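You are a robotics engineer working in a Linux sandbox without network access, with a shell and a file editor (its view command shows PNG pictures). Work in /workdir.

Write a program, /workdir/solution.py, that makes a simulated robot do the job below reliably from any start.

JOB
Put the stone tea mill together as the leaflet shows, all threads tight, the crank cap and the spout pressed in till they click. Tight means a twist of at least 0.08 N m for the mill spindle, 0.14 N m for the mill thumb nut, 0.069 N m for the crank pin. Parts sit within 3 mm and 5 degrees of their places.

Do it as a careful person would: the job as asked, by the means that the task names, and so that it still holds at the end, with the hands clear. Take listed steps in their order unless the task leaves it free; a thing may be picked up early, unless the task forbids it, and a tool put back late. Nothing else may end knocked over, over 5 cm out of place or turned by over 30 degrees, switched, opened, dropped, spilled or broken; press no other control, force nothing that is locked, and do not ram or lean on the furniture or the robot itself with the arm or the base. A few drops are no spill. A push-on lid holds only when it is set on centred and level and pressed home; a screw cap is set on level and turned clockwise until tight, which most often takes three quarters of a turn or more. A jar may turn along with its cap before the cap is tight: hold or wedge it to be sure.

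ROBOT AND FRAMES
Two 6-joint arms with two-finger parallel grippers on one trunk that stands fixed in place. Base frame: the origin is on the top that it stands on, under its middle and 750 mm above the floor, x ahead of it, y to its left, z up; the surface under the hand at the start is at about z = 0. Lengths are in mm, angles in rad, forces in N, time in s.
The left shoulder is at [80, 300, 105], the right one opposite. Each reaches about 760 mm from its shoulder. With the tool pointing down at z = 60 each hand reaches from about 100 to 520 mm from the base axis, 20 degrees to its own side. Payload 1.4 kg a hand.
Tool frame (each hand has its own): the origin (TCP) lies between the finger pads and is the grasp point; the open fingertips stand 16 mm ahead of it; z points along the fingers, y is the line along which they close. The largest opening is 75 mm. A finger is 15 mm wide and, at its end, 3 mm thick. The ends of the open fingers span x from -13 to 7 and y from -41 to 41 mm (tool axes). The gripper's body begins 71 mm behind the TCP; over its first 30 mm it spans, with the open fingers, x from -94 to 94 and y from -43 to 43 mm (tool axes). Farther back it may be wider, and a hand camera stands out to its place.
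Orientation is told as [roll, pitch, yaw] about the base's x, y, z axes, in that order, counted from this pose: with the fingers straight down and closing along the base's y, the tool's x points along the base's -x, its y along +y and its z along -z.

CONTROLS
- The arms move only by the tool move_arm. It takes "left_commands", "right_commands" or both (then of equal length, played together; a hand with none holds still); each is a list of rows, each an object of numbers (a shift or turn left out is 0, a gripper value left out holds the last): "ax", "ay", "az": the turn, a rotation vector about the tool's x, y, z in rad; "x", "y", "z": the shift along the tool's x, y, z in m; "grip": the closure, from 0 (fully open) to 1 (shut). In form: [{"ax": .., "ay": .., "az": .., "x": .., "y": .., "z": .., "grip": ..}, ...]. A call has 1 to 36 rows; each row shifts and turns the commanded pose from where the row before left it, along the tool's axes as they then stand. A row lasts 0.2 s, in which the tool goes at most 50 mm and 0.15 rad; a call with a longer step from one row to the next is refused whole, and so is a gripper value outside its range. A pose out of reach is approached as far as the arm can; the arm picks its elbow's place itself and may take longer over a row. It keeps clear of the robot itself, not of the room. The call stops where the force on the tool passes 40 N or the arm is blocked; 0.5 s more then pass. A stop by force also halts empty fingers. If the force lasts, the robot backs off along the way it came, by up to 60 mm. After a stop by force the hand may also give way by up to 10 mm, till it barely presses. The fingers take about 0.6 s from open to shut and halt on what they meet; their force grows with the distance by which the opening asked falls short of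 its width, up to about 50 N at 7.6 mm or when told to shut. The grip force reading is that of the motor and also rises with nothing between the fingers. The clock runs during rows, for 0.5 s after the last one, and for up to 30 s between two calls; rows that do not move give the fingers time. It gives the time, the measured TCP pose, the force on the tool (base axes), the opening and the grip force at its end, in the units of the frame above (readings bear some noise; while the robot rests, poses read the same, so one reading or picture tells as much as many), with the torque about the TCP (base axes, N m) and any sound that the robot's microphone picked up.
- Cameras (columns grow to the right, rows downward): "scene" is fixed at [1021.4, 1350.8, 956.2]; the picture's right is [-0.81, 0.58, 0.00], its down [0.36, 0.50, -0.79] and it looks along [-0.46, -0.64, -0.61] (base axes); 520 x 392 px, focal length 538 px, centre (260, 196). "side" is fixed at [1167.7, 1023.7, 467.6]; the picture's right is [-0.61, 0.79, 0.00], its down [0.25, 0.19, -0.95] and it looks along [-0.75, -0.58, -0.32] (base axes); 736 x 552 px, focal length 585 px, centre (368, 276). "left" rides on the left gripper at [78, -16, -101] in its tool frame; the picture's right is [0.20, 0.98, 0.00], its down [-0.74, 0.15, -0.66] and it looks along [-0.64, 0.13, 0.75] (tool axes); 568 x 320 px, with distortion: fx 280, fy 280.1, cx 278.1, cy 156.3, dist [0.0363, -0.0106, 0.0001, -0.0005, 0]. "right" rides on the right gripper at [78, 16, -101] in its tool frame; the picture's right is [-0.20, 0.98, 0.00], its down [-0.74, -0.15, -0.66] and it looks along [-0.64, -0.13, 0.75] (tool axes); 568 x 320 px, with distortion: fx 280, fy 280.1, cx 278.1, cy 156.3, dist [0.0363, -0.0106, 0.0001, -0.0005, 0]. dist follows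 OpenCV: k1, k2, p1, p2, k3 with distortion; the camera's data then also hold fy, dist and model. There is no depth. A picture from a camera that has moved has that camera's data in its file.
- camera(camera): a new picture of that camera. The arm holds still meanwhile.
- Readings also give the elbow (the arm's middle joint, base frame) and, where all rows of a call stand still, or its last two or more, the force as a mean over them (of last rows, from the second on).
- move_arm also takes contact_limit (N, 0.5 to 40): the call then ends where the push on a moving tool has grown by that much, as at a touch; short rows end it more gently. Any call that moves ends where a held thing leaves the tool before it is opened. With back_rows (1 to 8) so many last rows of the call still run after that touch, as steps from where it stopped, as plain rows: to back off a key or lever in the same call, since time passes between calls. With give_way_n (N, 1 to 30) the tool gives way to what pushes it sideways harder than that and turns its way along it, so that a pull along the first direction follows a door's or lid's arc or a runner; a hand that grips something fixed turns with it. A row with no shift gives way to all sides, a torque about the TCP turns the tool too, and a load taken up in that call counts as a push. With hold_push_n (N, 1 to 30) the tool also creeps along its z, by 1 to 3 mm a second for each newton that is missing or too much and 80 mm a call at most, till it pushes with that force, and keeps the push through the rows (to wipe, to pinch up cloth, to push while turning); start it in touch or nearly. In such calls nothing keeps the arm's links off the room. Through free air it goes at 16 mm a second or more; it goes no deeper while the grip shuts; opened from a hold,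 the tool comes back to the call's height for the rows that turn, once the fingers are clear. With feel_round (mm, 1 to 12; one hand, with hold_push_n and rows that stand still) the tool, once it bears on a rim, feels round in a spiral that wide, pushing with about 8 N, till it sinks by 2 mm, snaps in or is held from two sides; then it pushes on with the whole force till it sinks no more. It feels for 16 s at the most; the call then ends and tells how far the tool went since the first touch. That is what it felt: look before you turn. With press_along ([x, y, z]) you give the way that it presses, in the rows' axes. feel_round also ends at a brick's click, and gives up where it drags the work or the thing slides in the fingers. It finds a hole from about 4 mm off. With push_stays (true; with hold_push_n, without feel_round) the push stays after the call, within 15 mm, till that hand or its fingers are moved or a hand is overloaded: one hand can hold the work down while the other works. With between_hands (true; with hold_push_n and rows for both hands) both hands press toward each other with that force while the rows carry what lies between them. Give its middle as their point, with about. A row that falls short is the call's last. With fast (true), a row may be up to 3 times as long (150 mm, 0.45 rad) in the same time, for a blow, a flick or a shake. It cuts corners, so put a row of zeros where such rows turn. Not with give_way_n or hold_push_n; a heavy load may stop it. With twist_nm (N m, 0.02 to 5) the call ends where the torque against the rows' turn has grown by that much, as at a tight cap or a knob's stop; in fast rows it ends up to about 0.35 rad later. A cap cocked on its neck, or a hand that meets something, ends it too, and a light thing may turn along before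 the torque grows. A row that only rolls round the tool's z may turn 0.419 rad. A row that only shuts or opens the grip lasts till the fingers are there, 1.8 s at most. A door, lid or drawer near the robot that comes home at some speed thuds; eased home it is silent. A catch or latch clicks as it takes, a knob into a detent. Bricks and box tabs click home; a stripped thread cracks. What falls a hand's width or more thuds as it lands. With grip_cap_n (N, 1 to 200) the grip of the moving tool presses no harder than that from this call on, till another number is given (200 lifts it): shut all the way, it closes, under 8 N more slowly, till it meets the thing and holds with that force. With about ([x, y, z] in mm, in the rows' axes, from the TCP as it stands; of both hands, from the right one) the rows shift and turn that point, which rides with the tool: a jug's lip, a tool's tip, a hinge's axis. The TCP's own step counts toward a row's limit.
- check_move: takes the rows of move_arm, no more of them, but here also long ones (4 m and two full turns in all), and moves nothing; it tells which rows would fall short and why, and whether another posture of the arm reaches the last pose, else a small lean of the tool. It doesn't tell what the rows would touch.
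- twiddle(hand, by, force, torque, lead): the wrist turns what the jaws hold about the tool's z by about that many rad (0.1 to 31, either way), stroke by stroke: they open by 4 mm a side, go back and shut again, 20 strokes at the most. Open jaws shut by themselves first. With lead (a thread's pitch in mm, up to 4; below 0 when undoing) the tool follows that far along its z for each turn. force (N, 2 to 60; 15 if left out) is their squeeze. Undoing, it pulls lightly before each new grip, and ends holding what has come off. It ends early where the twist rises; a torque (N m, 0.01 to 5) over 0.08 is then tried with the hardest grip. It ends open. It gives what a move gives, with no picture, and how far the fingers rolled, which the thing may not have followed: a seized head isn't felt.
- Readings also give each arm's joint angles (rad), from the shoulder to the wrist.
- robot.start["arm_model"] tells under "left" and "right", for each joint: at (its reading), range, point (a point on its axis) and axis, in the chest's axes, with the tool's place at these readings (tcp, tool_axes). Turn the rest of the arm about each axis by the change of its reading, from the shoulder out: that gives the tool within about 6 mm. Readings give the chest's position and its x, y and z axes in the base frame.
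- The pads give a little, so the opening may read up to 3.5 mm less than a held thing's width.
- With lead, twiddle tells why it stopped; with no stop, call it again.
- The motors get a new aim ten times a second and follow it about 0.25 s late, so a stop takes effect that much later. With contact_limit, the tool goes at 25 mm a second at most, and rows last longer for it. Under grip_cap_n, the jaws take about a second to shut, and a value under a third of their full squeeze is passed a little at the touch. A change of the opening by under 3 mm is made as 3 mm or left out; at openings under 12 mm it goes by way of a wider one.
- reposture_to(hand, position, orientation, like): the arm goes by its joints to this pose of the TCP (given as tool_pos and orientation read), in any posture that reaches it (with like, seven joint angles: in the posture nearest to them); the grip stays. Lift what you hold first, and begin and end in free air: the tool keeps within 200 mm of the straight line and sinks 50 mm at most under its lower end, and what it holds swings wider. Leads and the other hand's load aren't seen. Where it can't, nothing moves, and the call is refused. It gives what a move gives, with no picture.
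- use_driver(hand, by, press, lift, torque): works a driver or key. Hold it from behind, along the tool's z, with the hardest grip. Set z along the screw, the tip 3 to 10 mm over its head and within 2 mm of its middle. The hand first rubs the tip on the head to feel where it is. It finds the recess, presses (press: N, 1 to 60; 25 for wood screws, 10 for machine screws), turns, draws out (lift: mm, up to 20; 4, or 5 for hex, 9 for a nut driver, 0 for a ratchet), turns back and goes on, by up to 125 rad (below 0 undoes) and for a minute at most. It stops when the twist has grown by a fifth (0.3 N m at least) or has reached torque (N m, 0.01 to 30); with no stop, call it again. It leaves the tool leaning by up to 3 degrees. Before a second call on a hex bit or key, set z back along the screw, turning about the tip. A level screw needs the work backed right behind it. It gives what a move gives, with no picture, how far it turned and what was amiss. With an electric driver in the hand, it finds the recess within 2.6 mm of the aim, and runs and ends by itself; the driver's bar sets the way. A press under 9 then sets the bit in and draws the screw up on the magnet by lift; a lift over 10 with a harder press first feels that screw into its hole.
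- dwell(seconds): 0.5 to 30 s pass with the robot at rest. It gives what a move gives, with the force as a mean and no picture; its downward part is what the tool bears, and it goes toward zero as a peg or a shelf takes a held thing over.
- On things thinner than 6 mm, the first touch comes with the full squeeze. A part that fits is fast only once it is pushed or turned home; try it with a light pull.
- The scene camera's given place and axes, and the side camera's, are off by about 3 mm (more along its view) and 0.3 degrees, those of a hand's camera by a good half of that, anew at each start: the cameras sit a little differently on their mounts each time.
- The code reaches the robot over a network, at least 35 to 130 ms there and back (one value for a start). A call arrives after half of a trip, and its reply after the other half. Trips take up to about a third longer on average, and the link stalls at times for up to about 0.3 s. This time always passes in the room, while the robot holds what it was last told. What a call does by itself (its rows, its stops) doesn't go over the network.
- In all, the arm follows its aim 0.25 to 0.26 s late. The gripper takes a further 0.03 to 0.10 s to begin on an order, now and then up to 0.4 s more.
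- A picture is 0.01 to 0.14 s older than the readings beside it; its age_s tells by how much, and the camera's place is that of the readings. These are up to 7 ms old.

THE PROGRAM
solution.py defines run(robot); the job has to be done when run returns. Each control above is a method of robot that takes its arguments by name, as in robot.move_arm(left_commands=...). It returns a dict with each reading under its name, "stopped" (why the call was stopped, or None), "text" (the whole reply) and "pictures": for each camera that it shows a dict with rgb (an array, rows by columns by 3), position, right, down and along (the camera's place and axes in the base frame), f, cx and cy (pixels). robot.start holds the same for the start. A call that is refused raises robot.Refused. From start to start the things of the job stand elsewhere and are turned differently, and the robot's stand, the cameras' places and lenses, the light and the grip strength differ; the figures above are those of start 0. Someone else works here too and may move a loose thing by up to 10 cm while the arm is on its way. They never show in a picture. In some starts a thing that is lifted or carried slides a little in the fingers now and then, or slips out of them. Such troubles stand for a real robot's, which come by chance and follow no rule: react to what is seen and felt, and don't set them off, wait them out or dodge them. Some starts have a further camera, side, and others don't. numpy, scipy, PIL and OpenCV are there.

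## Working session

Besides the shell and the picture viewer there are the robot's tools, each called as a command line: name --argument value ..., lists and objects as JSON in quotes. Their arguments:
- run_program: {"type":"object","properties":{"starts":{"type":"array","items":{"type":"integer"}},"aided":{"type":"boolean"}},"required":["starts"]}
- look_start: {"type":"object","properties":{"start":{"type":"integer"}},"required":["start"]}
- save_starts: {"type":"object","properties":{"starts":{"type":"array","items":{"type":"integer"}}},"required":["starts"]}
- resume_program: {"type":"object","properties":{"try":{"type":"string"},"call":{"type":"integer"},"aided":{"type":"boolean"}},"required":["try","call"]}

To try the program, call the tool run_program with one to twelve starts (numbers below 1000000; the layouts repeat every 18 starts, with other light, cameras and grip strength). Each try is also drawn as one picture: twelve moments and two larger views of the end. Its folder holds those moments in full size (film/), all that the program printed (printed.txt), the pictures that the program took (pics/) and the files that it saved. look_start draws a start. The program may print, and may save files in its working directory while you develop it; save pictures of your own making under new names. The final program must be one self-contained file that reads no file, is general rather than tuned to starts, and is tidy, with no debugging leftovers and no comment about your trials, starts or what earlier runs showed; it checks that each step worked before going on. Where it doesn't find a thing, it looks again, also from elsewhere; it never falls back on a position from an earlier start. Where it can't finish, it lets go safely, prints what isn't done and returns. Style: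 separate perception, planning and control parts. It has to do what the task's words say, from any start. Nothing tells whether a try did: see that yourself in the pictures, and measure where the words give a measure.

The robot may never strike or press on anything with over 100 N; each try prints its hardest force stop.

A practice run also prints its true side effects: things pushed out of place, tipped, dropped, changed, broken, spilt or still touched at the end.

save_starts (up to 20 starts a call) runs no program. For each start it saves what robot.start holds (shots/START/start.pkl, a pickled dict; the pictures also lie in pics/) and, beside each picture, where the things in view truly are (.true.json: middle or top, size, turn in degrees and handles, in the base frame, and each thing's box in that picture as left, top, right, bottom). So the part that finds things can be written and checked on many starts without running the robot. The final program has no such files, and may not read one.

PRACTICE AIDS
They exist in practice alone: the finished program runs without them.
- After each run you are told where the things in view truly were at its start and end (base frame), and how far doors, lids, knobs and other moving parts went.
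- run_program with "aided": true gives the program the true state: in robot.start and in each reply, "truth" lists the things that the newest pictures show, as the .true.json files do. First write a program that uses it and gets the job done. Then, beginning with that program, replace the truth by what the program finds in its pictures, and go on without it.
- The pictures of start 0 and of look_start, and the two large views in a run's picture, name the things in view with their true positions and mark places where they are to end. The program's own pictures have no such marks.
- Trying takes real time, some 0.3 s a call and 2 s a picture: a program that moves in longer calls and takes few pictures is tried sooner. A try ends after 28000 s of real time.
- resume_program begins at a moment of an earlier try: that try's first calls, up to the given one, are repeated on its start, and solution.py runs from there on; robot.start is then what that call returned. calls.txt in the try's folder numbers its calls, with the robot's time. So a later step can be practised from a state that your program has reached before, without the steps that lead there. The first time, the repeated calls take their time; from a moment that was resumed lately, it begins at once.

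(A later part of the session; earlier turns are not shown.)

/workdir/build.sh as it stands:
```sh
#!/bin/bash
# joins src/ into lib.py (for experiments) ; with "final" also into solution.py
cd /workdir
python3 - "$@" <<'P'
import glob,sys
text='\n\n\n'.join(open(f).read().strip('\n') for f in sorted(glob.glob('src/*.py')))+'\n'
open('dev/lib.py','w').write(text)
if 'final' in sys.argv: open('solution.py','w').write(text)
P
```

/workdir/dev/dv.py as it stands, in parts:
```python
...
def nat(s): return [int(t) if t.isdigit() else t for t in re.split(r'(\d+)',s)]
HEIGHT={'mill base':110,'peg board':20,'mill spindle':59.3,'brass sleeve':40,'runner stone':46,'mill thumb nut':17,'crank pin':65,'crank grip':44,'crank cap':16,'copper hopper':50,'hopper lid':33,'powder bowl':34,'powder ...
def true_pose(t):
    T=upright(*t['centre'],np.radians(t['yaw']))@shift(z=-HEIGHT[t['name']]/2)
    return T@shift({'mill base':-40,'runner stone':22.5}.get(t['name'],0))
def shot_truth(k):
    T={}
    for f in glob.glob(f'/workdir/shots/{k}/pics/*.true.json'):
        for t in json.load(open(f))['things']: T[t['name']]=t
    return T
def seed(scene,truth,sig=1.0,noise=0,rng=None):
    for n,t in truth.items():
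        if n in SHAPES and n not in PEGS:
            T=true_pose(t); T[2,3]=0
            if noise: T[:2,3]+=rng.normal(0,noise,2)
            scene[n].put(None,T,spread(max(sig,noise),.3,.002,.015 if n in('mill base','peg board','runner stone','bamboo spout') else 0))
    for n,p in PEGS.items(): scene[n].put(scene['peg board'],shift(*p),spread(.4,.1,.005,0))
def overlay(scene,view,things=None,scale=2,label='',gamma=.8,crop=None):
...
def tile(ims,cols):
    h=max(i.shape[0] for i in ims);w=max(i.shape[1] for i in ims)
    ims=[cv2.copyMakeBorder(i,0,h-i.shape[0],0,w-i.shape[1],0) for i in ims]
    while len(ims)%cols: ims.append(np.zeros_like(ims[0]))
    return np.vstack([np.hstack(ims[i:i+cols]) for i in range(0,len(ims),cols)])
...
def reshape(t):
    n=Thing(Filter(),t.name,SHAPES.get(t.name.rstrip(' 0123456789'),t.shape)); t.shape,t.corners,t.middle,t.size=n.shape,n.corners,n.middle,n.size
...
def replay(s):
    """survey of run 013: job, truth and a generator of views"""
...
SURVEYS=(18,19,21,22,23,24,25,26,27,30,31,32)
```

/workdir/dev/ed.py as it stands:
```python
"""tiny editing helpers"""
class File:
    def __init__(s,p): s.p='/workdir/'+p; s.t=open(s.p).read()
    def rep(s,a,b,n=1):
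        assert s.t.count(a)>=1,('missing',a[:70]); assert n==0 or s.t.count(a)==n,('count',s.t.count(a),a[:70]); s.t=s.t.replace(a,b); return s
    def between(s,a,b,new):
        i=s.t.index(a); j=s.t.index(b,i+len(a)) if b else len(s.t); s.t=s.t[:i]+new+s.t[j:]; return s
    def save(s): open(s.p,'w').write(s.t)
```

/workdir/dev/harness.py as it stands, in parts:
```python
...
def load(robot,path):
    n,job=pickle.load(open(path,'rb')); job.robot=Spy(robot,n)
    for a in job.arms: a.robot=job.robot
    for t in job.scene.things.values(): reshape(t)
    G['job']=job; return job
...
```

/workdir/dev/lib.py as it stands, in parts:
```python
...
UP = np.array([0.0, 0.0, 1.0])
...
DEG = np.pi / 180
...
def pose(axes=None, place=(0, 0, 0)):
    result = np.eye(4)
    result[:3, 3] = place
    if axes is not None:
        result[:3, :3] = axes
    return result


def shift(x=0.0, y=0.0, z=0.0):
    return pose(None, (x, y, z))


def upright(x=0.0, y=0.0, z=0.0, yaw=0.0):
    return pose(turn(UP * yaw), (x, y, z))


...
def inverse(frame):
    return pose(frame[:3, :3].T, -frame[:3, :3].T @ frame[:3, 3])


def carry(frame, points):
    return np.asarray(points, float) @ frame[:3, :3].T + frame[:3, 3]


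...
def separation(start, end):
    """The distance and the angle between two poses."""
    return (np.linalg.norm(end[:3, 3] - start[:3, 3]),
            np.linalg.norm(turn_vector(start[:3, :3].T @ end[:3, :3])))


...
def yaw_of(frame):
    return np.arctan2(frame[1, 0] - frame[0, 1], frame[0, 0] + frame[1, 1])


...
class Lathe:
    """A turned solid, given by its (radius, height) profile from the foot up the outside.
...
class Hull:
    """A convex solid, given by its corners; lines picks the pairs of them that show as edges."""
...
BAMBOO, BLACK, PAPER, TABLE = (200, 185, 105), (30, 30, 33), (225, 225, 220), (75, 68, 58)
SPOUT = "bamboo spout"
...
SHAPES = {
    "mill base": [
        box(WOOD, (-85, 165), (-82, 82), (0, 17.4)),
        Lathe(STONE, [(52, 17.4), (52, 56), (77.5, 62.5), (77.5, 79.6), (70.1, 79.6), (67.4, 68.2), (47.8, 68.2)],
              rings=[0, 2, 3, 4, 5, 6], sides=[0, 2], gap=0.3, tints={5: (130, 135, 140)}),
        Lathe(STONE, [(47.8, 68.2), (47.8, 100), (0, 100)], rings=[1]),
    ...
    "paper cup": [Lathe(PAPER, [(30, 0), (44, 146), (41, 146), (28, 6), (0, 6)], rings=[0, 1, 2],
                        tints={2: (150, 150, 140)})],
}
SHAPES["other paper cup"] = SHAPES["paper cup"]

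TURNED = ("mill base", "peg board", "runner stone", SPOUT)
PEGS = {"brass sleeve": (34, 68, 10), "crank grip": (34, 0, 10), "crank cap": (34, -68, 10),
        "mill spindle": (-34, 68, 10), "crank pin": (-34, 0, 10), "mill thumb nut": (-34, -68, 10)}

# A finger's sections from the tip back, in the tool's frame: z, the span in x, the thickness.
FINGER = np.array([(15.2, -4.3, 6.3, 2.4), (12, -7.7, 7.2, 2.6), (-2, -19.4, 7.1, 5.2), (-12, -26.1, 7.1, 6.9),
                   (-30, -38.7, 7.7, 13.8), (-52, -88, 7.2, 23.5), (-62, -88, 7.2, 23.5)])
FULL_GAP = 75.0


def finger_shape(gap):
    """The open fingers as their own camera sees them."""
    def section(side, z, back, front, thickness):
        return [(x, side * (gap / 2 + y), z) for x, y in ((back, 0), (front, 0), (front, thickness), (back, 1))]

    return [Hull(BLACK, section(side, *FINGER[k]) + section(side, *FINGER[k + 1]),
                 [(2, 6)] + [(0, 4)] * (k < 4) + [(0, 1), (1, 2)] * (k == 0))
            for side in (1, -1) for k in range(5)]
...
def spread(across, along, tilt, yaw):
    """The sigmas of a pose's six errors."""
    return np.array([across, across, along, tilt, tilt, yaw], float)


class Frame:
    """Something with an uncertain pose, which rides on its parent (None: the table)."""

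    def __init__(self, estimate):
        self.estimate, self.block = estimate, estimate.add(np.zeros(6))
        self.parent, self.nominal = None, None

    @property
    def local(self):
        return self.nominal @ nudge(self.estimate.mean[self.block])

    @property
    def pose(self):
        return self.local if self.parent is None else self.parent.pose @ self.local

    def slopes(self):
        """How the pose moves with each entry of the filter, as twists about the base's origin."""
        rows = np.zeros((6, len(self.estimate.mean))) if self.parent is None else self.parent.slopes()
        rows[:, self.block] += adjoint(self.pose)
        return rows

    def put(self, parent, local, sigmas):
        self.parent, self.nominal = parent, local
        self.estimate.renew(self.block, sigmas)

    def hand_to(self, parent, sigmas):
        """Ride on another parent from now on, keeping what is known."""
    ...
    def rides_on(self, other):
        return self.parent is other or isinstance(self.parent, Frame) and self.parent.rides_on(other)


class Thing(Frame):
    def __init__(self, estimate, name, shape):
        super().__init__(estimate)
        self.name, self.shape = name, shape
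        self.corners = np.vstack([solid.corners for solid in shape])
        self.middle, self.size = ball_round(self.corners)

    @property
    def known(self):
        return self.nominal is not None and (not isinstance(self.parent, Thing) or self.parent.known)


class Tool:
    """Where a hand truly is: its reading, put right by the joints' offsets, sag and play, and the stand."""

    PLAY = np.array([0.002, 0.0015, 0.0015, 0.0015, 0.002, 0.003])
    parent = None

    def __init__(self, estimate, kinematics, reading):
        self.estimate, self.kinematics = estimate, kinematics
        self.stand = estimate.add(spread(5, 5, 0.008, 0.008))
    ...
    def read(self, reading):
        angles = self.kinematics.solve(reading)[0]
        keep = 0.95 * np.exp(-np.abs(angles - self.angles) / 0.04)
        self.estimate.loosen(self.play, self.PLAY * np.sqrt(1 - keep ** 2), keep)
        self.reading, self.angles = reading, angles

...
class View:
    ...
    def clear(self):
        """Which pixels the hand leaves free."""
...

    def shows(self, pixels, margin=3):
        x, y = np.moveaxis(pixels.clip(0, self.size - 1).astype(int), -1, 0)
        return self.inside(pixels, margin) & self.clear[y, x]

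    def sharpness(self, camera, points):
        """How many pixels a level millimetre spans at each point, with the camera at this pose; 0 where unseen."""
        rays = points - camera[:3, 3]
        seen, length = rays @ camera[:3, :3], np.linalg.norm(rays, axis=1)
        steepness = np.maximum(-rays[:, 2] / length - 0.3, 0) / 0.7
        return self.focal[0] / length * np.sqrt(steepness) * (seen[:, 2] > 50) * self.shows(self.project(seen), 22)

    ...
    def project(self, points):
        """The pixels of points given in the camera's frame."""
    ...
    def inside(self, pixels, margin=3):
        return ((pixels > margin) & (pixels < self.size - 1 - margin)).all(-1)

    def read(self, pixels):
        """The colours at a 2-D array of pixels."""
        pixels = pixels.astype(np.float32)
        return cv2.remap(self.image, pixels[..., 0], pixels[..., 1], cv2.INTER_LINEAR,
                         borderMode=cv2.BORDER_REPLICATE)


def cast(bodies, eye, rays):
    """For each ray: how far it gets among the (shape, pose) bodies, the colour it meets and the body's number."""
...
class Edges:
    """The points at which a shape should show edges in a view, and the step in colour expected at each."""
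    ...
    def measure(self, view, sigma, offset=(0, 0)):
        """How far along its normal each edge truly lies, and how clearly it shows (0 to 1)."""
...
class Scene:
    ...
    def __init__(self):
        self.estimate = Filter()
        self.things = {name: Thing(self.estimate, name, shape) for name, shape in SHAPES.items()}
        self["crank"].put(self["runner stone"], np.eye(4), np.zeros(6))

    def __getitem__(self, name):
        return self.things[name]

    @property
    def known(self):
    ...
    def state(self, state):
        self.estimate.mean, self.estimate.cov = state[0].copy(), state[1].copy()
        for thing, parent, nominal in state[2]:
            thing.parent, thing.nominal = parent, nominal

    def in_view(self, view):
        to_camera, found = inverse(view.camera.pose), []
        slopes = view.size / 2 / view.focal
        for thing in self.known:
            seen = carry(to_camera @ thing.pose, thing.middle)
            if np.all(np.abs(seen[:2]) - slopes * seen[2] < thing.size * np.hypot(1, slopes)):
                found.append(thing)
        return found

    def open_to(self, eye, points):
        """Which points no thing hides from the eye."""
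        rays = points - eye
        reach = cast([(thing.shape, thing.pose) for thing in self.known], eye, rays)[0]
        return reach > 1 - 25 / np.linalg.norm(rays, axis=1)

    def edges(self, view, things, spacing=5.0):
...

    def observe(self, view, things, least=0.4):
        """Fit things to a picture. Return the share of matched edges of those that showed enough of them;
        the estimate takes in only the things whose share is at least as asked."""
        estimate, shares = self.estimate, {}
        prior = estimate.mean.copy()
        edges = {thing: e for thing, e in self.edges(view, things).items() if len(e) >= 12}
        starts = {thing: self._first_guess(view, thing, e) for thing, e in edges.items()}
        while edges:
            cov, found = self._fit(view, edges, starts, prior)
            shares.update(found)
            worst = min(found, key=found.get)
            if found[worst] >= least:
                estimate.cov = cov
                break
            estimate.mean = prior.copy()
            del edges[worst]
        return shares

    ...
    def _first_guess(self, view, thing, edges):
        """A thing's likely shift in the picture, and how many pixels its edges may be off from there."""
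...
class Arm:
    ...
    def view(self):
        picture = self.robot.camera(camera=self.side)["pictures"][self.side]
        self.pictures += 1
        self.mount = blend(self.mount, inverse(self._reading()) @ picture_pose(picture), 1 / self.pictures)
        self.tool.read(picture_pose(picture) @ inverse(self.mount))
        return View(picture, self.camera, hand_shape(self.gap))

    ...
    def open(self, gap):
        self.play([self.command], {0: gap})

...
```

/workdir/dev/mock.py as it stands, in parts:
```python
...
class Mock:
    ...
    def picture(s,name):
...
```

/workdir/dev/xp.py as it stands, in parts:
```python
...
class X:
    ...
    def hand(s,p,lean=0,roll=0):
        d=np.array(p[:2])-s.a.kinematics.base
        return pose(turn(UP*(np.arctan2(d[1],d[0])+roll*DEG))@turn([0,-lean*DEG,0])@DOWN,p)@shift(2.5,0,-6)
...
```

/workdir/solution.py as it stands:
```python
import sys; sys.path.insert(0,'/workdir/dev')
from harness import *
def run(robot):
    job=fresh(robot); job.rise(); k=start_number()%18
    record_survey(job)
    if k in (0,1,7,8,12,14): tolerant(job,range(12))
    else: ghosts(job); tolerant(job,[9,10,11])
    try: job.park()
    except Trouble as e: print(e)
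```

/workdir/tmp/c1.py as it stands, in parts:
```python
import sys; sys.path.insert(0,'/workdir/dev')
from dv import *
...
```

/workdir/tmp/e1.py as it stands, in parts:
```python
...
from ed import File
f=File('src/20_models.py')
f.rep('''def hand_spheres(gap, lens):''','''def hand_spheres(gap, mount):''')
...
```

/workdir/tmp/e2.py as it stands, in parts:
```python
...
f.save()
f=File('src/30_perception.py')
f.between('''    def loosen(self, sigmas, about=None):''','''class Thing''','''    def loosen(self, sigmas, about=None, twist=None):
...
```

View /workdir/tmp/a.png

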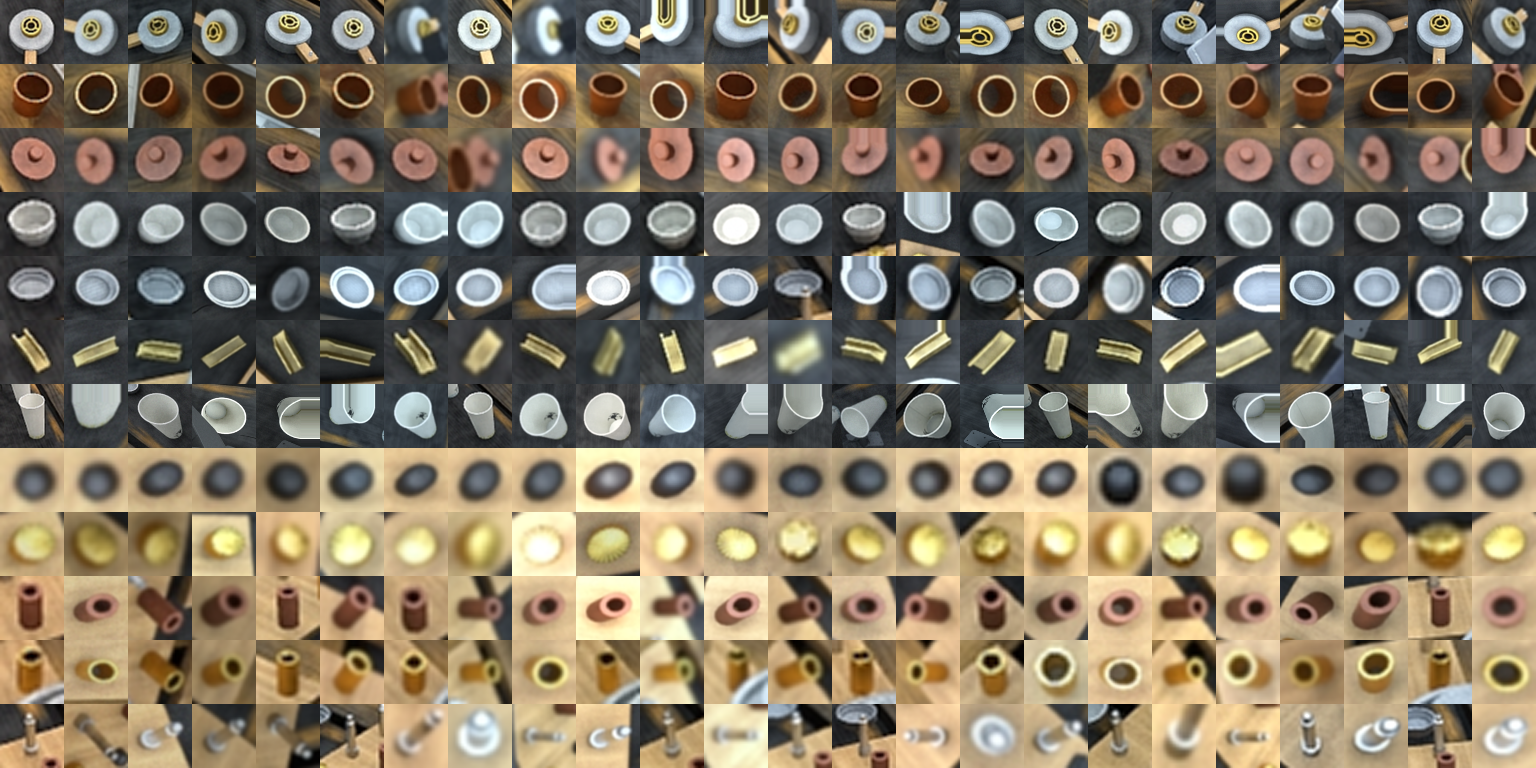

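```bash
cd /workdir && cat > tmp/ed1.py <<'E'
import sys; sys.path.insert(0,'/workdir/dev')
from ed import File
f=File('src/20_models.py')
f.rep('''                        tints={2: (150, 150, 140)})],
}
SHAPES["other paper cup"] = SHAPES["paper cup"]

TURNED = ("mill base", "peg board", "runner stone", SPOUT)
''','''                        tints={2: (150, 150, 140)})],
    "leaflet": [Hull(PAPER, [(x, y + back, z) for back in (0, 3) for x, y, z in
                             ((-210, -96, 2), (210, -96, 2), (210, 42, 265), (-210, 42, 265))],
                     ((0, 1), (1, 2), (2, 3), (3, 0)))],
}

# The patch by which a thing is spotted: its colour in the pictures, the height of its middle and its radius.
PATCHES = {
    "leaflet": ((195, 203, 205), 100, 110), "mill base": ((160, 170, 172), 80, 65),
    "peg board": ((205, 178, 135), 10, 60), "runner stone": ((166, 175, 172), 28, 42),
    "paper cup": ((160, 168, 165), 100, 38), "copper hopper": ((79, 42, 17), 35, 24),
    "hopper lid": ((170, 123, 109), 14, 24), "powder bowl": ((165, 176, 177), 25, 23),
    "powder sieve": ((150, 164, 176), 13, 23), SPOUT: ((160, 153, 110), 10, 11),
    "mill spindle": ((150, 138, 115), 25, 7), "brass sleeve": ((155, 115, 55), 22, 10),
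    "mill thumb nut": ((205, 185, 110), 12, 10), "crank pin": ((160, 150, 135), 28, 7),
    "crank grip": ((115, 78, 60), 24, 11), "crank cap": ((55, 57, 60), 9, 8)}
SHAPES["other paper cup"], PATCHES["other paper cup"] = SHAPES["paper cup"], PATCHES["paper cup"]

BYSTANDERS = ("leaflet", "paper cup", "other paper cup")
TURNED = ("leaflet", "mill base", "peg board", "runner stone", SPOUT)
''')
f.save()
f=File('src/30_perception.py')
f.rep('''class Thing(Frame):
    def __init__(self, estimate, name, shape):
        super().__init__(estimate)
        self.name, self.shape = name, shape
''','''class Thing(Frame):
    """A rigid thing. One that is lost keeps its last pose, as an obstacle, until it is found again."""

    LOST, SIGHTED, SURE = range(3)

    def __init__(self, estimate, name, shape):
        super().__init__(estimate)
        self.name, self.shape, self.trust = name, shape, Thing.LOST
''')
f.rep('''        return self.nominal is not None and (not isinstance(self.parent, Thing) or self.parent.known)
''','''        return self.nominal is not None and (not isinstance(self.parent, Thing) or self.parent.known)

    @property
    def lost(self):
        return self.trust == Thing.LOST or isinstance(self.parent, Thing) and self.parent.lost

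    def distance(self, points):
        """How far each point lies outside the thing."""
        local = carry(inverse(self.pose), points)
        return np.min([solid.distance(local) for solid in self.shape], 0)
''')
f.rep('''        self["crank"].put(self["runner stone"], np.eye(4), np.zeros(6))
''','''        self["crank"].put(self["runner stone"], np.eye(4), np.zeros(6))
        for name, place in PEGS.items():
            self[name].put(self["peg board"], shift(*place), spread(0.4, 0.1, 0.005, 0))
        for name in ("crank", *PEGS):
            self[name].trust = Thing.SURE
''')
f.rep('''    @property
    def state(self):
        frames = [(thing, thing.parent, thing.nominal) for thing in self.things.values()]
''','''    @property
    def found(self):
        return [thing for thing in self.things.values() if not thing.lost]

    def family(self, thing):
        """A thing and all that rides on it."""
        return [thing] + [other for other in self.things.values() if other.rides_on(thing) and other.trust]

    @property
    def state(self):
        frames = [(thing, thing.parent, thing.nominal, thing.trust) for thing in self.things.values()]
''')
f.rep('''        for thing, parent, nominal in state[2]:
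            thing.parent, thing.nominal = parent, nominal
''','''        for thing, *values in state[2]:
            thing.parent, thing.nominal, thing.trust = values
''')
f.rep('''        to_camera, found = inverse(view.camera.pose), []
        slopes = view.size / 2 / view.focal
        for thing in self.known:
''','''        to_camera, things = inverse(view.camera.pose), []
        slopes = view.size / 2 / view.focal
        for thing in self.found:
''')
f.rep('''                found.append(thing)
        return found
''','''                things.append(thing)
        return things
''')
f.rep('''    def open_to(self, eye, points):
        """Which points no thing hides from the eye."""
        rays = points - eye
        reach = cast([(thing.shape, thing.pose) for thing in self.known], eye, rays)[0]
        return reach > 1 - 25 / np.linalg.norm(rays, axis=1)
''','''    def open_to(self, eye, points, but=()):
        """Which points no thing hides from the eye."""
        rays = points - eye
        reach = cast([(thing.shape, thing.pose) for thing in self.found if thing not in but], eye, rays)[0]
        return reach > 1 - 25 / np.linalg.norm(rays, axis=1)

    def ground(self, places):
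        """The height of what lies at each place, and which thing that is (None: the table)."""
        eye, things = 1e5 * UP, [thing for thing in self.found if not thing.rides_on(Tool)]
        reach, _, owner = cast([(thing.shape, thing.pose) for thing in things], eye, places * (1, 1, 0) - eye)
        return eye[2] * (1 - np.minimum(reach, 1)), [(things + [None])[number] for number in owner]
''')
f.rep('''        return self.parent is other or isinstance(self.parent, Frame) and self.parent.rides_on(other)
''','''        """Whether it rides on another frame, or on any of a class of them."""
        return (other in (self.parent, type(self.parent))
                or isinstance(self.parent, Frame) and self.parent.rides_on(other))
''')
f.rep('''    def observe(self, view, things, least=0.4):
        """Fit things to a picture. Return the share of matched edges of those that showed enough of them;
        the estimate takes in only the things whose share is at least as asked."""
''','''    def observe(self, view, things, least=0.4, near=False):
        """Fit things to a picture. Return the share of matched edges of those that showed enough of them;
        the estimate takes in only the things whose share is at least as asked. near: they lie within a few
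        pixels of where they are drawn."""
''')
f.rep('''        starts = {thing: self._first_guess(view, thing, e) for thing, e in edges.items()}
''','''        starts = {thing: (np.zeros(2), 2.5) if near else self._first_guess(view, thing, e)
                  for thing, e in edges.items()}
''')
f.save()
open('/workdir/src/35_finding.py','w').write('''def tint(colours):
    """Redness, greenness and brightness, on a scale on which the exposure is a mere shift."""
    red, green, blue = np.moveaxis(np.log(np.asarray(colours, np.float32) + 10), -1, 0)
    return np.stack([red - blue, green - (red + blue) / 2, (red + green + blue) / 3], -1)


def likeness(colours, wanted):
    wanted = tint(wanted)
    misses = (tint(colours) - wanted) / (0.2 * np.abs(wanted) * (1, 0.5, 0) + (0.1, 0.025, 0.35))
    return 1 / (1 + (misses ** 2).sum(-1) / 6) ** 2


class Finder:
    """Finds things anywhere in a picture: patches of their colour are tried with their edges."""

    YAWS = np.arange(-180, 180, 15) * DEG
    GROUPS = ("leaflet", "mill base", "peg board", "paper cup")
    LEAST = 0.5

    def __init__(self, scene, fixtures):
        self.scene, self.fixtures = scene, np.array(fixtures)

    def scan(self, view):
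        """Check the things that the picture should show, and search it for the lost ones, the large ones first."""
        self._check(view)
        lost = [thing for thing in self.scene.things.values() if thing.trust == Thing.LOST]
        groups = [[thing for thing in lost if thing.name == name] for name in self.GROUPS]
        for group in groups + [[thing for thing in lost if thing.name not in self.GROUPS]]:
            sightings = [(score, thing, frame) for thing in group for score, frame in self._sightings(view, thing)]
            for _, thing, frame in sorted(sightings, key=lambda sighting: -sighting[0]):
                if thing.lost and self._vacant(thing, frame):
                    self._adopt(view, thing, frame)

    def _check(self, view):
        pass

    def _adopt(self, view, thing, frame):
        """Take a thing to be at this pose and fit it there. Return how well the picture bears that out."""
        thing.put(None, frame, spread(20, 0.3, 0.002, 0.1 * (thing.name in TURNED)))
        thing.trust = Thing.SIGHTED
        family = self.scene.family(thing)
        shares = self.scene.observe(view, [thing], 0, near=True)
        if len(family) > 1:
            shares.update(self.scene.observe(view, family, 0, near=True))
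        if thing not in shares or self._shown(view, thing) < 0.6:
            return 0.0
        self.last = (shares[thing], np.mean(list(shares.values())), self._colour_fit(view, thing))
        return (shares[thing] + np.mean(list(shares.values()))) / 2 * self._colour_fit(view, thing) ** 0.4

    def _shown(self, view, thing):
        """The share of a thing that lies open in the picture."""
        camera, points = view.camera.pose, carry(thing.pose, (3 * thing.corners + thing.middle) / 4)
        return np.mean(view.covers(camera, points) & self.scene.open_to(camera[:3, 3], points, self.scene.family(thing)))

    @staticmethod
    def _colour_fit(view, thing):
        colour, height, radius = PATCHES[thing.name]
        ball = np.mgrid[-2:3, -2:3, -1:2].reshape(3, -1).T * radius / 3.2 + height * UP
        points = carry(thing.pose, ball)
        points = points[view.covers(view.camera.pose, points)]
        if not len(points):
            return 0.0
        return likeness(np.median(view.read(view.pixels(view.camera.pose, points[None]))[0], 0), colour)

    def _vacant(self, thing, frame):
        points = carry(frame, 0.6 * thing.corners + 0.4 * thing.middle)
        return (np.linalg.norm(frame[:2, 3] - self.fixtures, axis=1).min() > 70
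                and all(other.distance(points).min() > -3 for other in self.scene.found))

    def _patches(self, view, thing, most=8):
        """Places on the table over which the picture shows a patch of a thing's colour, the clearest first."""
        colour, height, radius = PATCHES[thing.name]
        step, camera = max(radius / 4, 3), view.camera.pose
        grid = np.moveaxis(np.mgrid[-50 - radius:700 + radius:step, -1000:1000:step, height:height + 1][..., 0], 0, -1)
        like = (likeness(view.read(view.pixels(camera, grid)), colour) * view.covers(camera, grid)).astype(np.float32)
        inner, outer = (cv2.GaussianBlur(like, (0, 0), width * radius / step) for width in (0.55, 1.4))
        response = inner - 0.8 * outer
        peaks = (response == cv2.dilate(response, np.ones((5, 5)))) & (response > 0.06)
        places = grid[peaks][np.argsort(-response[peaks])[:4 * most]]
        places = places[self.scene.open_to(camera[:3, 3], places)] * (1, 1, 0)
        return [place for place in places if self._vacant(thing, shift(*place) @ np.diag([0.5, 0.5, 1, 1]))][:most]

    def _slide(self, view, thing, frame, size, reach):
        """Slide a thing's edges over the picture, shrunk till the thing's radius is some size pixels, by up to
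        reach times that radius. Return the best score and the pose that goes with it."""
        camera, middle = view.camera.pose, carry(frame, thing.middle)
        radius = thing.size * view.focal[0] / np.linalg.norm(middle - camera[:3, 3])
        level = max(0, round(np.log2(radius / size)))
        shape = thing.shape + (SHAPES["crank"] if thing.name == "runner stone" else [])
        edges = Edges(view, camera, shape, frame, [(shape, frame)], spacing=2.5 * 2 ** level)
        if len(edges) < 12:
            return 0.0, frame
        reach = int(reach * radius / 2 ** level) + 2
        scores = cv2.GaussianBlur(edges.scores(view, reach, 70, level), (0, 0), 0.6)
        offset = (np.array(np.unravel_index(scores.argmax(), scores.shape))[::-1] - reach) * 2 ** level
        ray = camera[:3, :3] @ view.rays(view.pixels(camera, middle) + offset)[0]
        return scores.max(), shift(*camera[:3, 3] + ray * (middle[2] - camera[2, 3]) / ray[2] - middle) @ frame

    def _sightings(self, view, thing):
        """Poses at which the picture shows the thing, with their scores."""
        turned = thing.name in TURNED
        rough = [self._slide(view, thing, upright(*place, yaw), 16, 0.6)
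                 for place in self._patches(view, thing, 4 if turned else 8) for yaw in (self.YAWS if turned else [0])]
        rough = [match for match in sorted(rough, key=lambda match: -match[0]) if self._vacant(thing, match[1])]
        before, sightings = self.scene.state, []
        for _, frame in rough[:4]:
            frame = max((self._slide(view, thing, frame @ upright(yaw=yaw * DEG), 40, 0.1)
                         for yaw in ((-7, -3.5, 0, 3.5, 7) if turned else [0])), key=lambda match: match[0])[1]
            score = self._adopt(view, thing, frame)
            sightings += [(score, frame)] * (score >= self.LEAST)
            self.scene.state = before
        return sightings
''')
f=File('src/30_perception.py')
f.rep('''    def shows(self, pixels, margin=3):
        x, y = np.moveaxis(pixels.clip(0, self.size - 1).astype(int), -1, 0)
        return self.inside(pixels, margin) & self.clear[y, x]
''','''    def pixels(self, camera, points):
        """Where points of the room show, with the camera at this pose."""
        return self.project((points - camera[:3, 3]) @ camera[:3, :3])

    def covers(self, camera, points, margin=3):
        """Which points of the room lie in the picture and not behind the hand."""
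        pixels = self.pixels(camera, points)
        x, y = np.moveaxis(pixels.clip(0, self.size - 1).astype(int), -1, 0)
        return ((points - camera[:3, 3]) @ camera[:3, 2] > 50) & self.inside(pixels, margin) & self.clear[y, x]
''')
f.rep('''        seen, length = rays @ camera[:3, :3], np.linalg.norm(rays, axis=1)
''','''        length = np.linalg.norm(rays, axis=1)
''')
f.rep('''np.sqrt(steepness) * (seen[:, 2] > 50) * self.shows(self.project(seen), 22)''','''np.sqrt(steepness) * self.covers(camera, points, 22)''')
f.save()
f=File('dev/dv.py')
f.rep("'paper cup':146}","'paper cup':146,'other paper cup':146,'leaflet':265}")
f.rep("""        for t in json.load(open(f))['things']: T[t['name']]=t
    return T""","""        for t in json.load(open(f))['things']:
            if t['name']=='paper cup' and 'paper cup' in T and T['paper cup']['centre']!=t['centre']: T['other paper cup']=t
            else: T[t['name']]=t
    if 'leaflet' not in T and k in LEAF: T['leaflet']=dict(name='leaflet',centre=[*LEAF[k][:2],133],yaw=LEAF[k][2])
    return T
LEAF={0:(-59,641,89),3:(-22,643,89),4:(-96,640,90),5:(-107,679,89),6:(-106,712,89),7:(704,-436,-91),9:(-96,640,90),14:(42,628,94)}""")
f.rep("""'bamboo spout') else 0))""","""'bamboo spout','leaflet') else 0)); scene[n].trust=2""")
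f.save()
E
python3 tmp/ed1.py && ./build.sh && cat > tmp/d1.py <<'E'
import sys; sys.path.insert(0,'/workdir/dev')
from dv import *
# all trial fits in the scene view, labelled by truth
import lib
_adopt=Finder._adopt; REC=[]
def adopt(F,v,t,fr):
    F.last=(0,0,0); s=_adopt(F,v,t,fr); T=TR.get(t.name)
    names=[n for n in TR if n.endswith('cup')] if t.name.endswith('cup') else [t.name]*(T is not None)
    e=min([separation(true_pose(TR[n])@upright(yaw=0 if t.name in TURNED else yaw_of(t.pose)-np.radians(TR[n]['yaw'])),t.pose) for n in names] or [(999,9)])
    REC.append((t.name,e[0]<12 and e[1]<.15,s,F.last,t.pose[:2,3].round(),e)); return s
Finder._adopt=adopt
ims=[]
for s in map(int,sys.argv[1:]) if sys.argv[1:] else SURVEYS:
    job,truth,views=replay(s); TR=shot_truth(s%18); F=Finder(job.scene,[(0,0),(60,300),(60,-300)]); REC.clear(); t0=time.process_time()
    side,v=next(views); F.scan(v); line='%d cpu %.1f'%(s,time.process_time()-t0)
    for n in PATCHES:
        if n in PEGS: continue
        R=[r for r in REC if r[0]==n]; good=max([r[2] for r in R if r[1]],default=-1); bad=max([r[2] for r in R if not r[1]],default=0)
        line+=' | %s %.2f/%.2f'%(n.split()[-1],good,bad)
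    print(line); ims.append(overlay(job.scene,v,job.scene.found,1,str(s)))
cv2.imwrite('tmp/a.png',tile(ims,3))
E
OMP_NUM_THREADS=1 python3 tmp/d1.py
```

```text
Traceback (most recent call last):
  File "/workdir/tmp/d1.py", line 15, in <module>
    side,v=next(views); F.scan(v); line='%d cpu %.1f'%(s,time.process_time()-t0)
                        ~~~~~~^^^
  File "/workdir/dev/lib.py", line 952, in scan
    sightings = [(score, thing, frame) for thing in group for score, frame in self._sightings(view, thing)]
                                                                              ~~~~~~~~~~~~~~~^^^^^^^^^^^^^
  File "/workdir/dev/lib.py", line 1033, in _sightings
    sightings += [(score, frame)] * (score >= self.LEAST)
                 ~~~~~~~~~~~~~~~~~^~~~~~~~~~~~~~~~~~~~~~~
TypeError: can't multiply sequence by non-int of type 'numpy.bool'
```

```bash
cd /workdir && python3 - <<'E'
import sys; sys.path.insert(0,'/workdir/dev')
from ed import File
File('src/35_finding.py').rep('''            sightings += [(score, frame)] * (score >= self.LEAST)
''','''            if score >= self.LEAST:
                sightings.append((score, frame))
''').save()
E
./build.sh; OMP_NUM_THREADS=1 python3 tmp/d1.py
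```

```text
18 cpu 6.7 | leaflet -1.00/0.61 | base 0.83/0.62 | board 0.80/0.69 | stone -1.00/0.42 | cup 0.74/0.40 | hopper 0.58/0.16 | lid 0.96/0.00 | bowl 0.59/0.35 | sieve 0.64/0.63 | spout 0.57/0.54 | cup 0.54/0.40
19 cpu 6.2 | leaflet -1.00/0.22 | base 0.81/0.62 | board 0.79/0.63 | stone -1.00/0.28 | cup 0.53/0.69 | hopper 0.41/0.16 | lid 0.96/0.00 | bowl 0.67/0.42 | sieve 0.53/0.41 | spout 0.58/0.57 | cup 0.55/0.30
21 cpu 7.1 | leaflet -1.00/0.99 | base 0.86/0.72 | board 0.89/0.71 | stone -1.00/0.45 | cup 0.72/0.00 | hopper 0.68/0.20 | lid 0.81/0.18 | bowl 0.72/0.41 | sieve 0.81/0.65 | spout 0.72/0.47 | cup 0.66/0.47
22 cpu 7.2 | leaflet 0.80/0.64 | base 0.87/0.71 | board 0.92/0.79 | stone -1.00/0.34 | cup 0.68/0.00 | hopper 0.63/0.21 | lid 0.99/0.00 | bowl 0.69/0.46 | sieve 0.75/0.65 | spout 0.52/0.59 | cup 0.62/0.41
23 cpu 6.9 | leaflet -1.00/0.21 | base 0.94/0.69 | board 0.86/0.69 | stone -1.00/0.33 | cup 0.58/0.40 | hopper 0.67/0.12 | lid 0.85/0.18 | bowl 0.58/0.52 | sieve 0.69/0.59 | spout 0.70/0.61 | cup -1.00/0.41
24 cpu 7.3 | leaflet -1.00/0.25 | base 0.85/0.66 | board 0.91/0.72 | stone -1.00/0.41 | cup -1.00/0.69 | hopper 0.77/0.22 | lid 0.82/0.11 | bowl -1.00/0.63 | sieve 0.69/0.58 | spout 0.62/0.37 | cup -1.00/0.63
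25 cpu 7.4 | leaflet -1.00/0.56 | base 0.87/0.72 | board -1.00/0.90 | stone -1.00/0.29 | cup -1.00/0.67 | hopper 0.38/0.20 | lid 0.80/0.11 | bowl -1.00/0.66 | sieve -1.00/0.77 | spout -1.00/0.71 | cup -1.00/0.42
26 cpu 6.9 | leaflet 0.58/0.62 | base 0.89/0.71 | board 0.95/0.78 | stone -1.00/0.24 | cup 0.59/0.52 | hopper 0.41/0.25 | lid 0.92/0.18 | bowl -1.00/0.48 | sieve -1.00/0.49 | spout 0.64/0.61 | cup -1.00/0.45
27 cpu 6.9 | leaflet 0.67/0.59 | base 0.90/0.72 | board 0.85/0.66 | stone -1.00/0.32 | cup 0.71/0.00 | hopper 0.76/0.27 | lid 0.80/0.00 | bowl 0.66/0.54 | sieve 0.68/0.63 | spout 0.76/0.73 | cup 0.59/0.38
30 cpu 6.9 | leaflet -1.00/0.18 | base -1.00/0.34 | board 0.89/0.68 | stone -1.00/0.20 | cup 0.56/0.40 | hopper 0.26/0.27 | lid 0.80/0.28 | bowl -1.00/0.35 | sieve 0.91/0.44 | spout 0.77/0.68 | cup -1.00/0.21
31 cpu 6.1 | leaflet -1.00/0.89 | base -1.00/0.07 | board -1.00/0.39 | stone -1.00/0.34 | cup 0.52/0.29 | hopper 0.62/0.20 | lid 0.84/0.25 | bowl 0.88/0.42 | sieve -1.00/0.88 | spout 0.69/0.43 | cup -1.00/0.38
32 cpu 6.6 | leaflet -1.00/0.37 | base -1.00/0.43 | board 0.87/0.67 | stone -1.00/0.37 | cup 0.70/0.00 | hopper 0.41/0.15 | lid 0.72/0.20 | bowl 0.71/0.37 | sieve 0.71/0.81 | spout 0.87/0.75 | cup 0.60/0.15
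```

View /workdir/tmp/a.png

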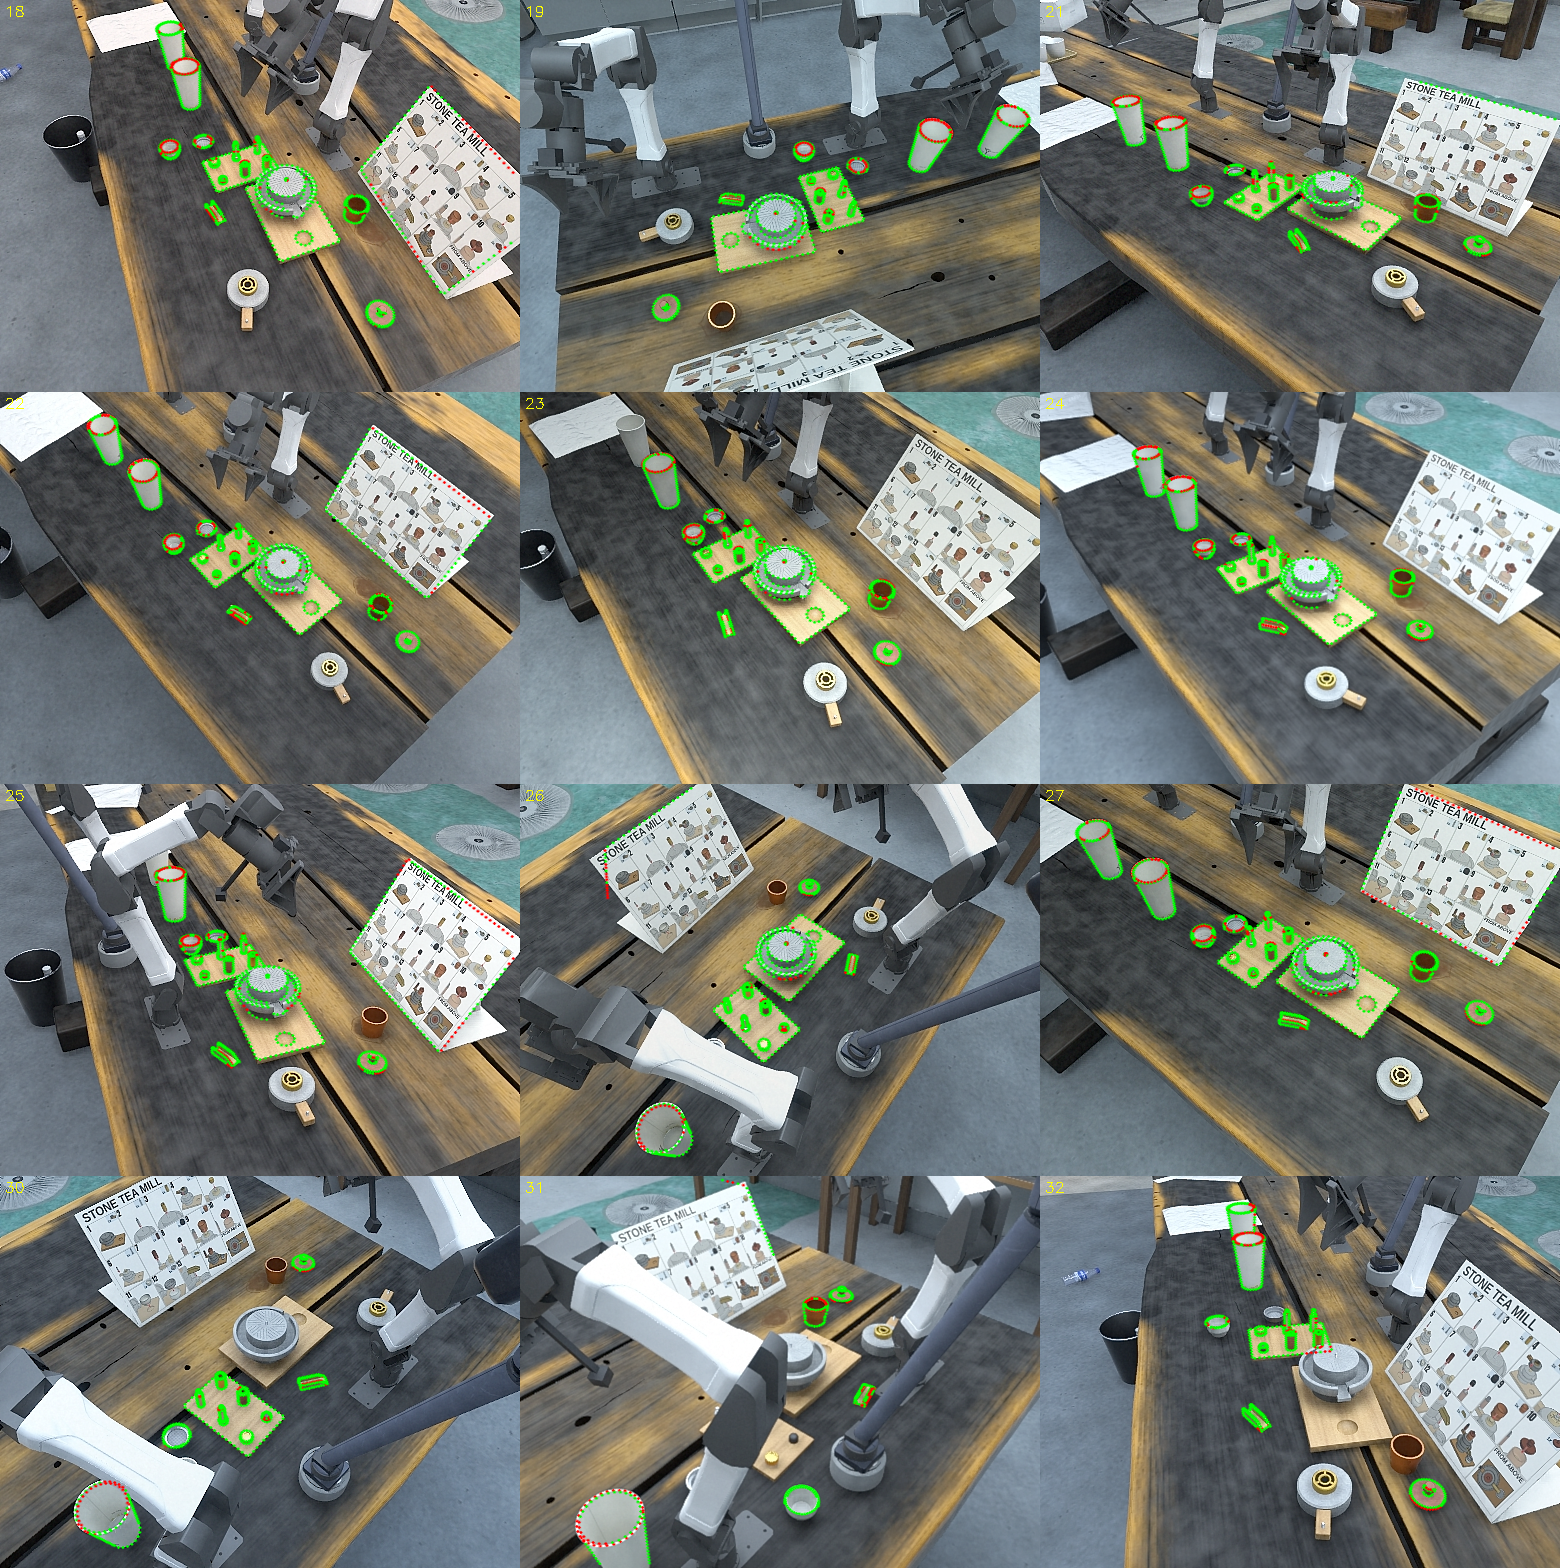

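```bash
cd /workdir && cat > tmp/c2.py <<'E'
import sys; sys.path.insert(0,'/workdir/dev')
from dv import *
from scipy.optimize import minimize
D=[]
for s in SURVEYS:
    job,truth,views=replay(s); sc=job.scene; T=shot_truth(s%18); seed(sc,T,.5)
    for side,v in views:
        big=[t for t in sc.in_view(v) if t.name not in BYSTANDERS and t.name not in PEGS]
        sh=sc.observe(v,big,.6)
        if sum(x>.6 for x in sh.values())>=3:
            v.C=v.camera.pose; D.append((side,v,{n:true_pose(T[n]) for n in BYSTANDERS if n in T}))
def score(shape,names,sig):
    out=[]
    for side,v,P in D:
        for n in names:
            if n not in P: continue
            e=Edges(v,v.C,shape,P[n],[(shape,P[n])],None,8)
            if len(e)<20: continue
            ok=v.covers(v.C,e.points); m,c=e.measure(v,sig); out.append((c*np.exp(-.5*(m/sig)**2))[ok])
    return np.concatenate(out).mean()
leaf=lambda p:[Hull(PAPER,[(x,y+b,z) for b in(0,3) for x,y,z in((-p[0],p[1],p[2]),(p[0],p[1],p[2]),(p[0],p[3],p[4]),(-p[0],p[3],p[4]))],((0,1),(1,2),(2,3),(3,0)))]
for y1 in (30,45,60,75,90): print(y1,[round(score(leaf((210,-96,2,y1,z)),['leaflet'],2),2) for z in(255,265,275)])
cup=lambda p:[Lathe(PAPER,[(p[0],0),(p[1],p[2]),(p[1]-p[3],p[2]),(28,6),(0,6)],rings=[0,1,2],tints={2:(150,150,140)})]
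for f,p,n in((leaf,(210,-96,2,45,265),['leaflet']),(cup,(30,44,146,3),BYSTANDERS[1:])):
    for sig in (2.5,1.2):
        r=minimize(lambda p:-score(f(p),n,sig),p,method='Nelder-Mead',options=dict(maxfev=120,initial_simplex=np.r_[[p],np.array(p)+np.eye(len(p))*sig*2])); p=r.x; print(p,r.fun)
E
OMP_NUM_THREADS=1 python3 tmp/c2.py
```

```text
30 [np.float64(0.72), np.float64(0.67), np.float64(0.71)]
45 [np.float64(0.74), np.float64(0.77), np.float64(0.78)]
60 [np.float64(0.73), np.float64(0.81), np.float64(0.74)]
75 [np.float64(0.74), np.float64(0.66), np.float64(0.69)]
90 [np.float64(0.63), np.float64(0.63), np.float64(0.65)]
[210.51 -96.38   4.22  52.09 266.67] -0.9069841475406791
[210.47 -96.57   4.66  53.37 265.85] -0.8616885328389541
[ 29.97  46.61 147.15  -0.02] -0.9121549270181031
[ 30.3   46.14 148.06  -0.27] -0.8475649630690918
```

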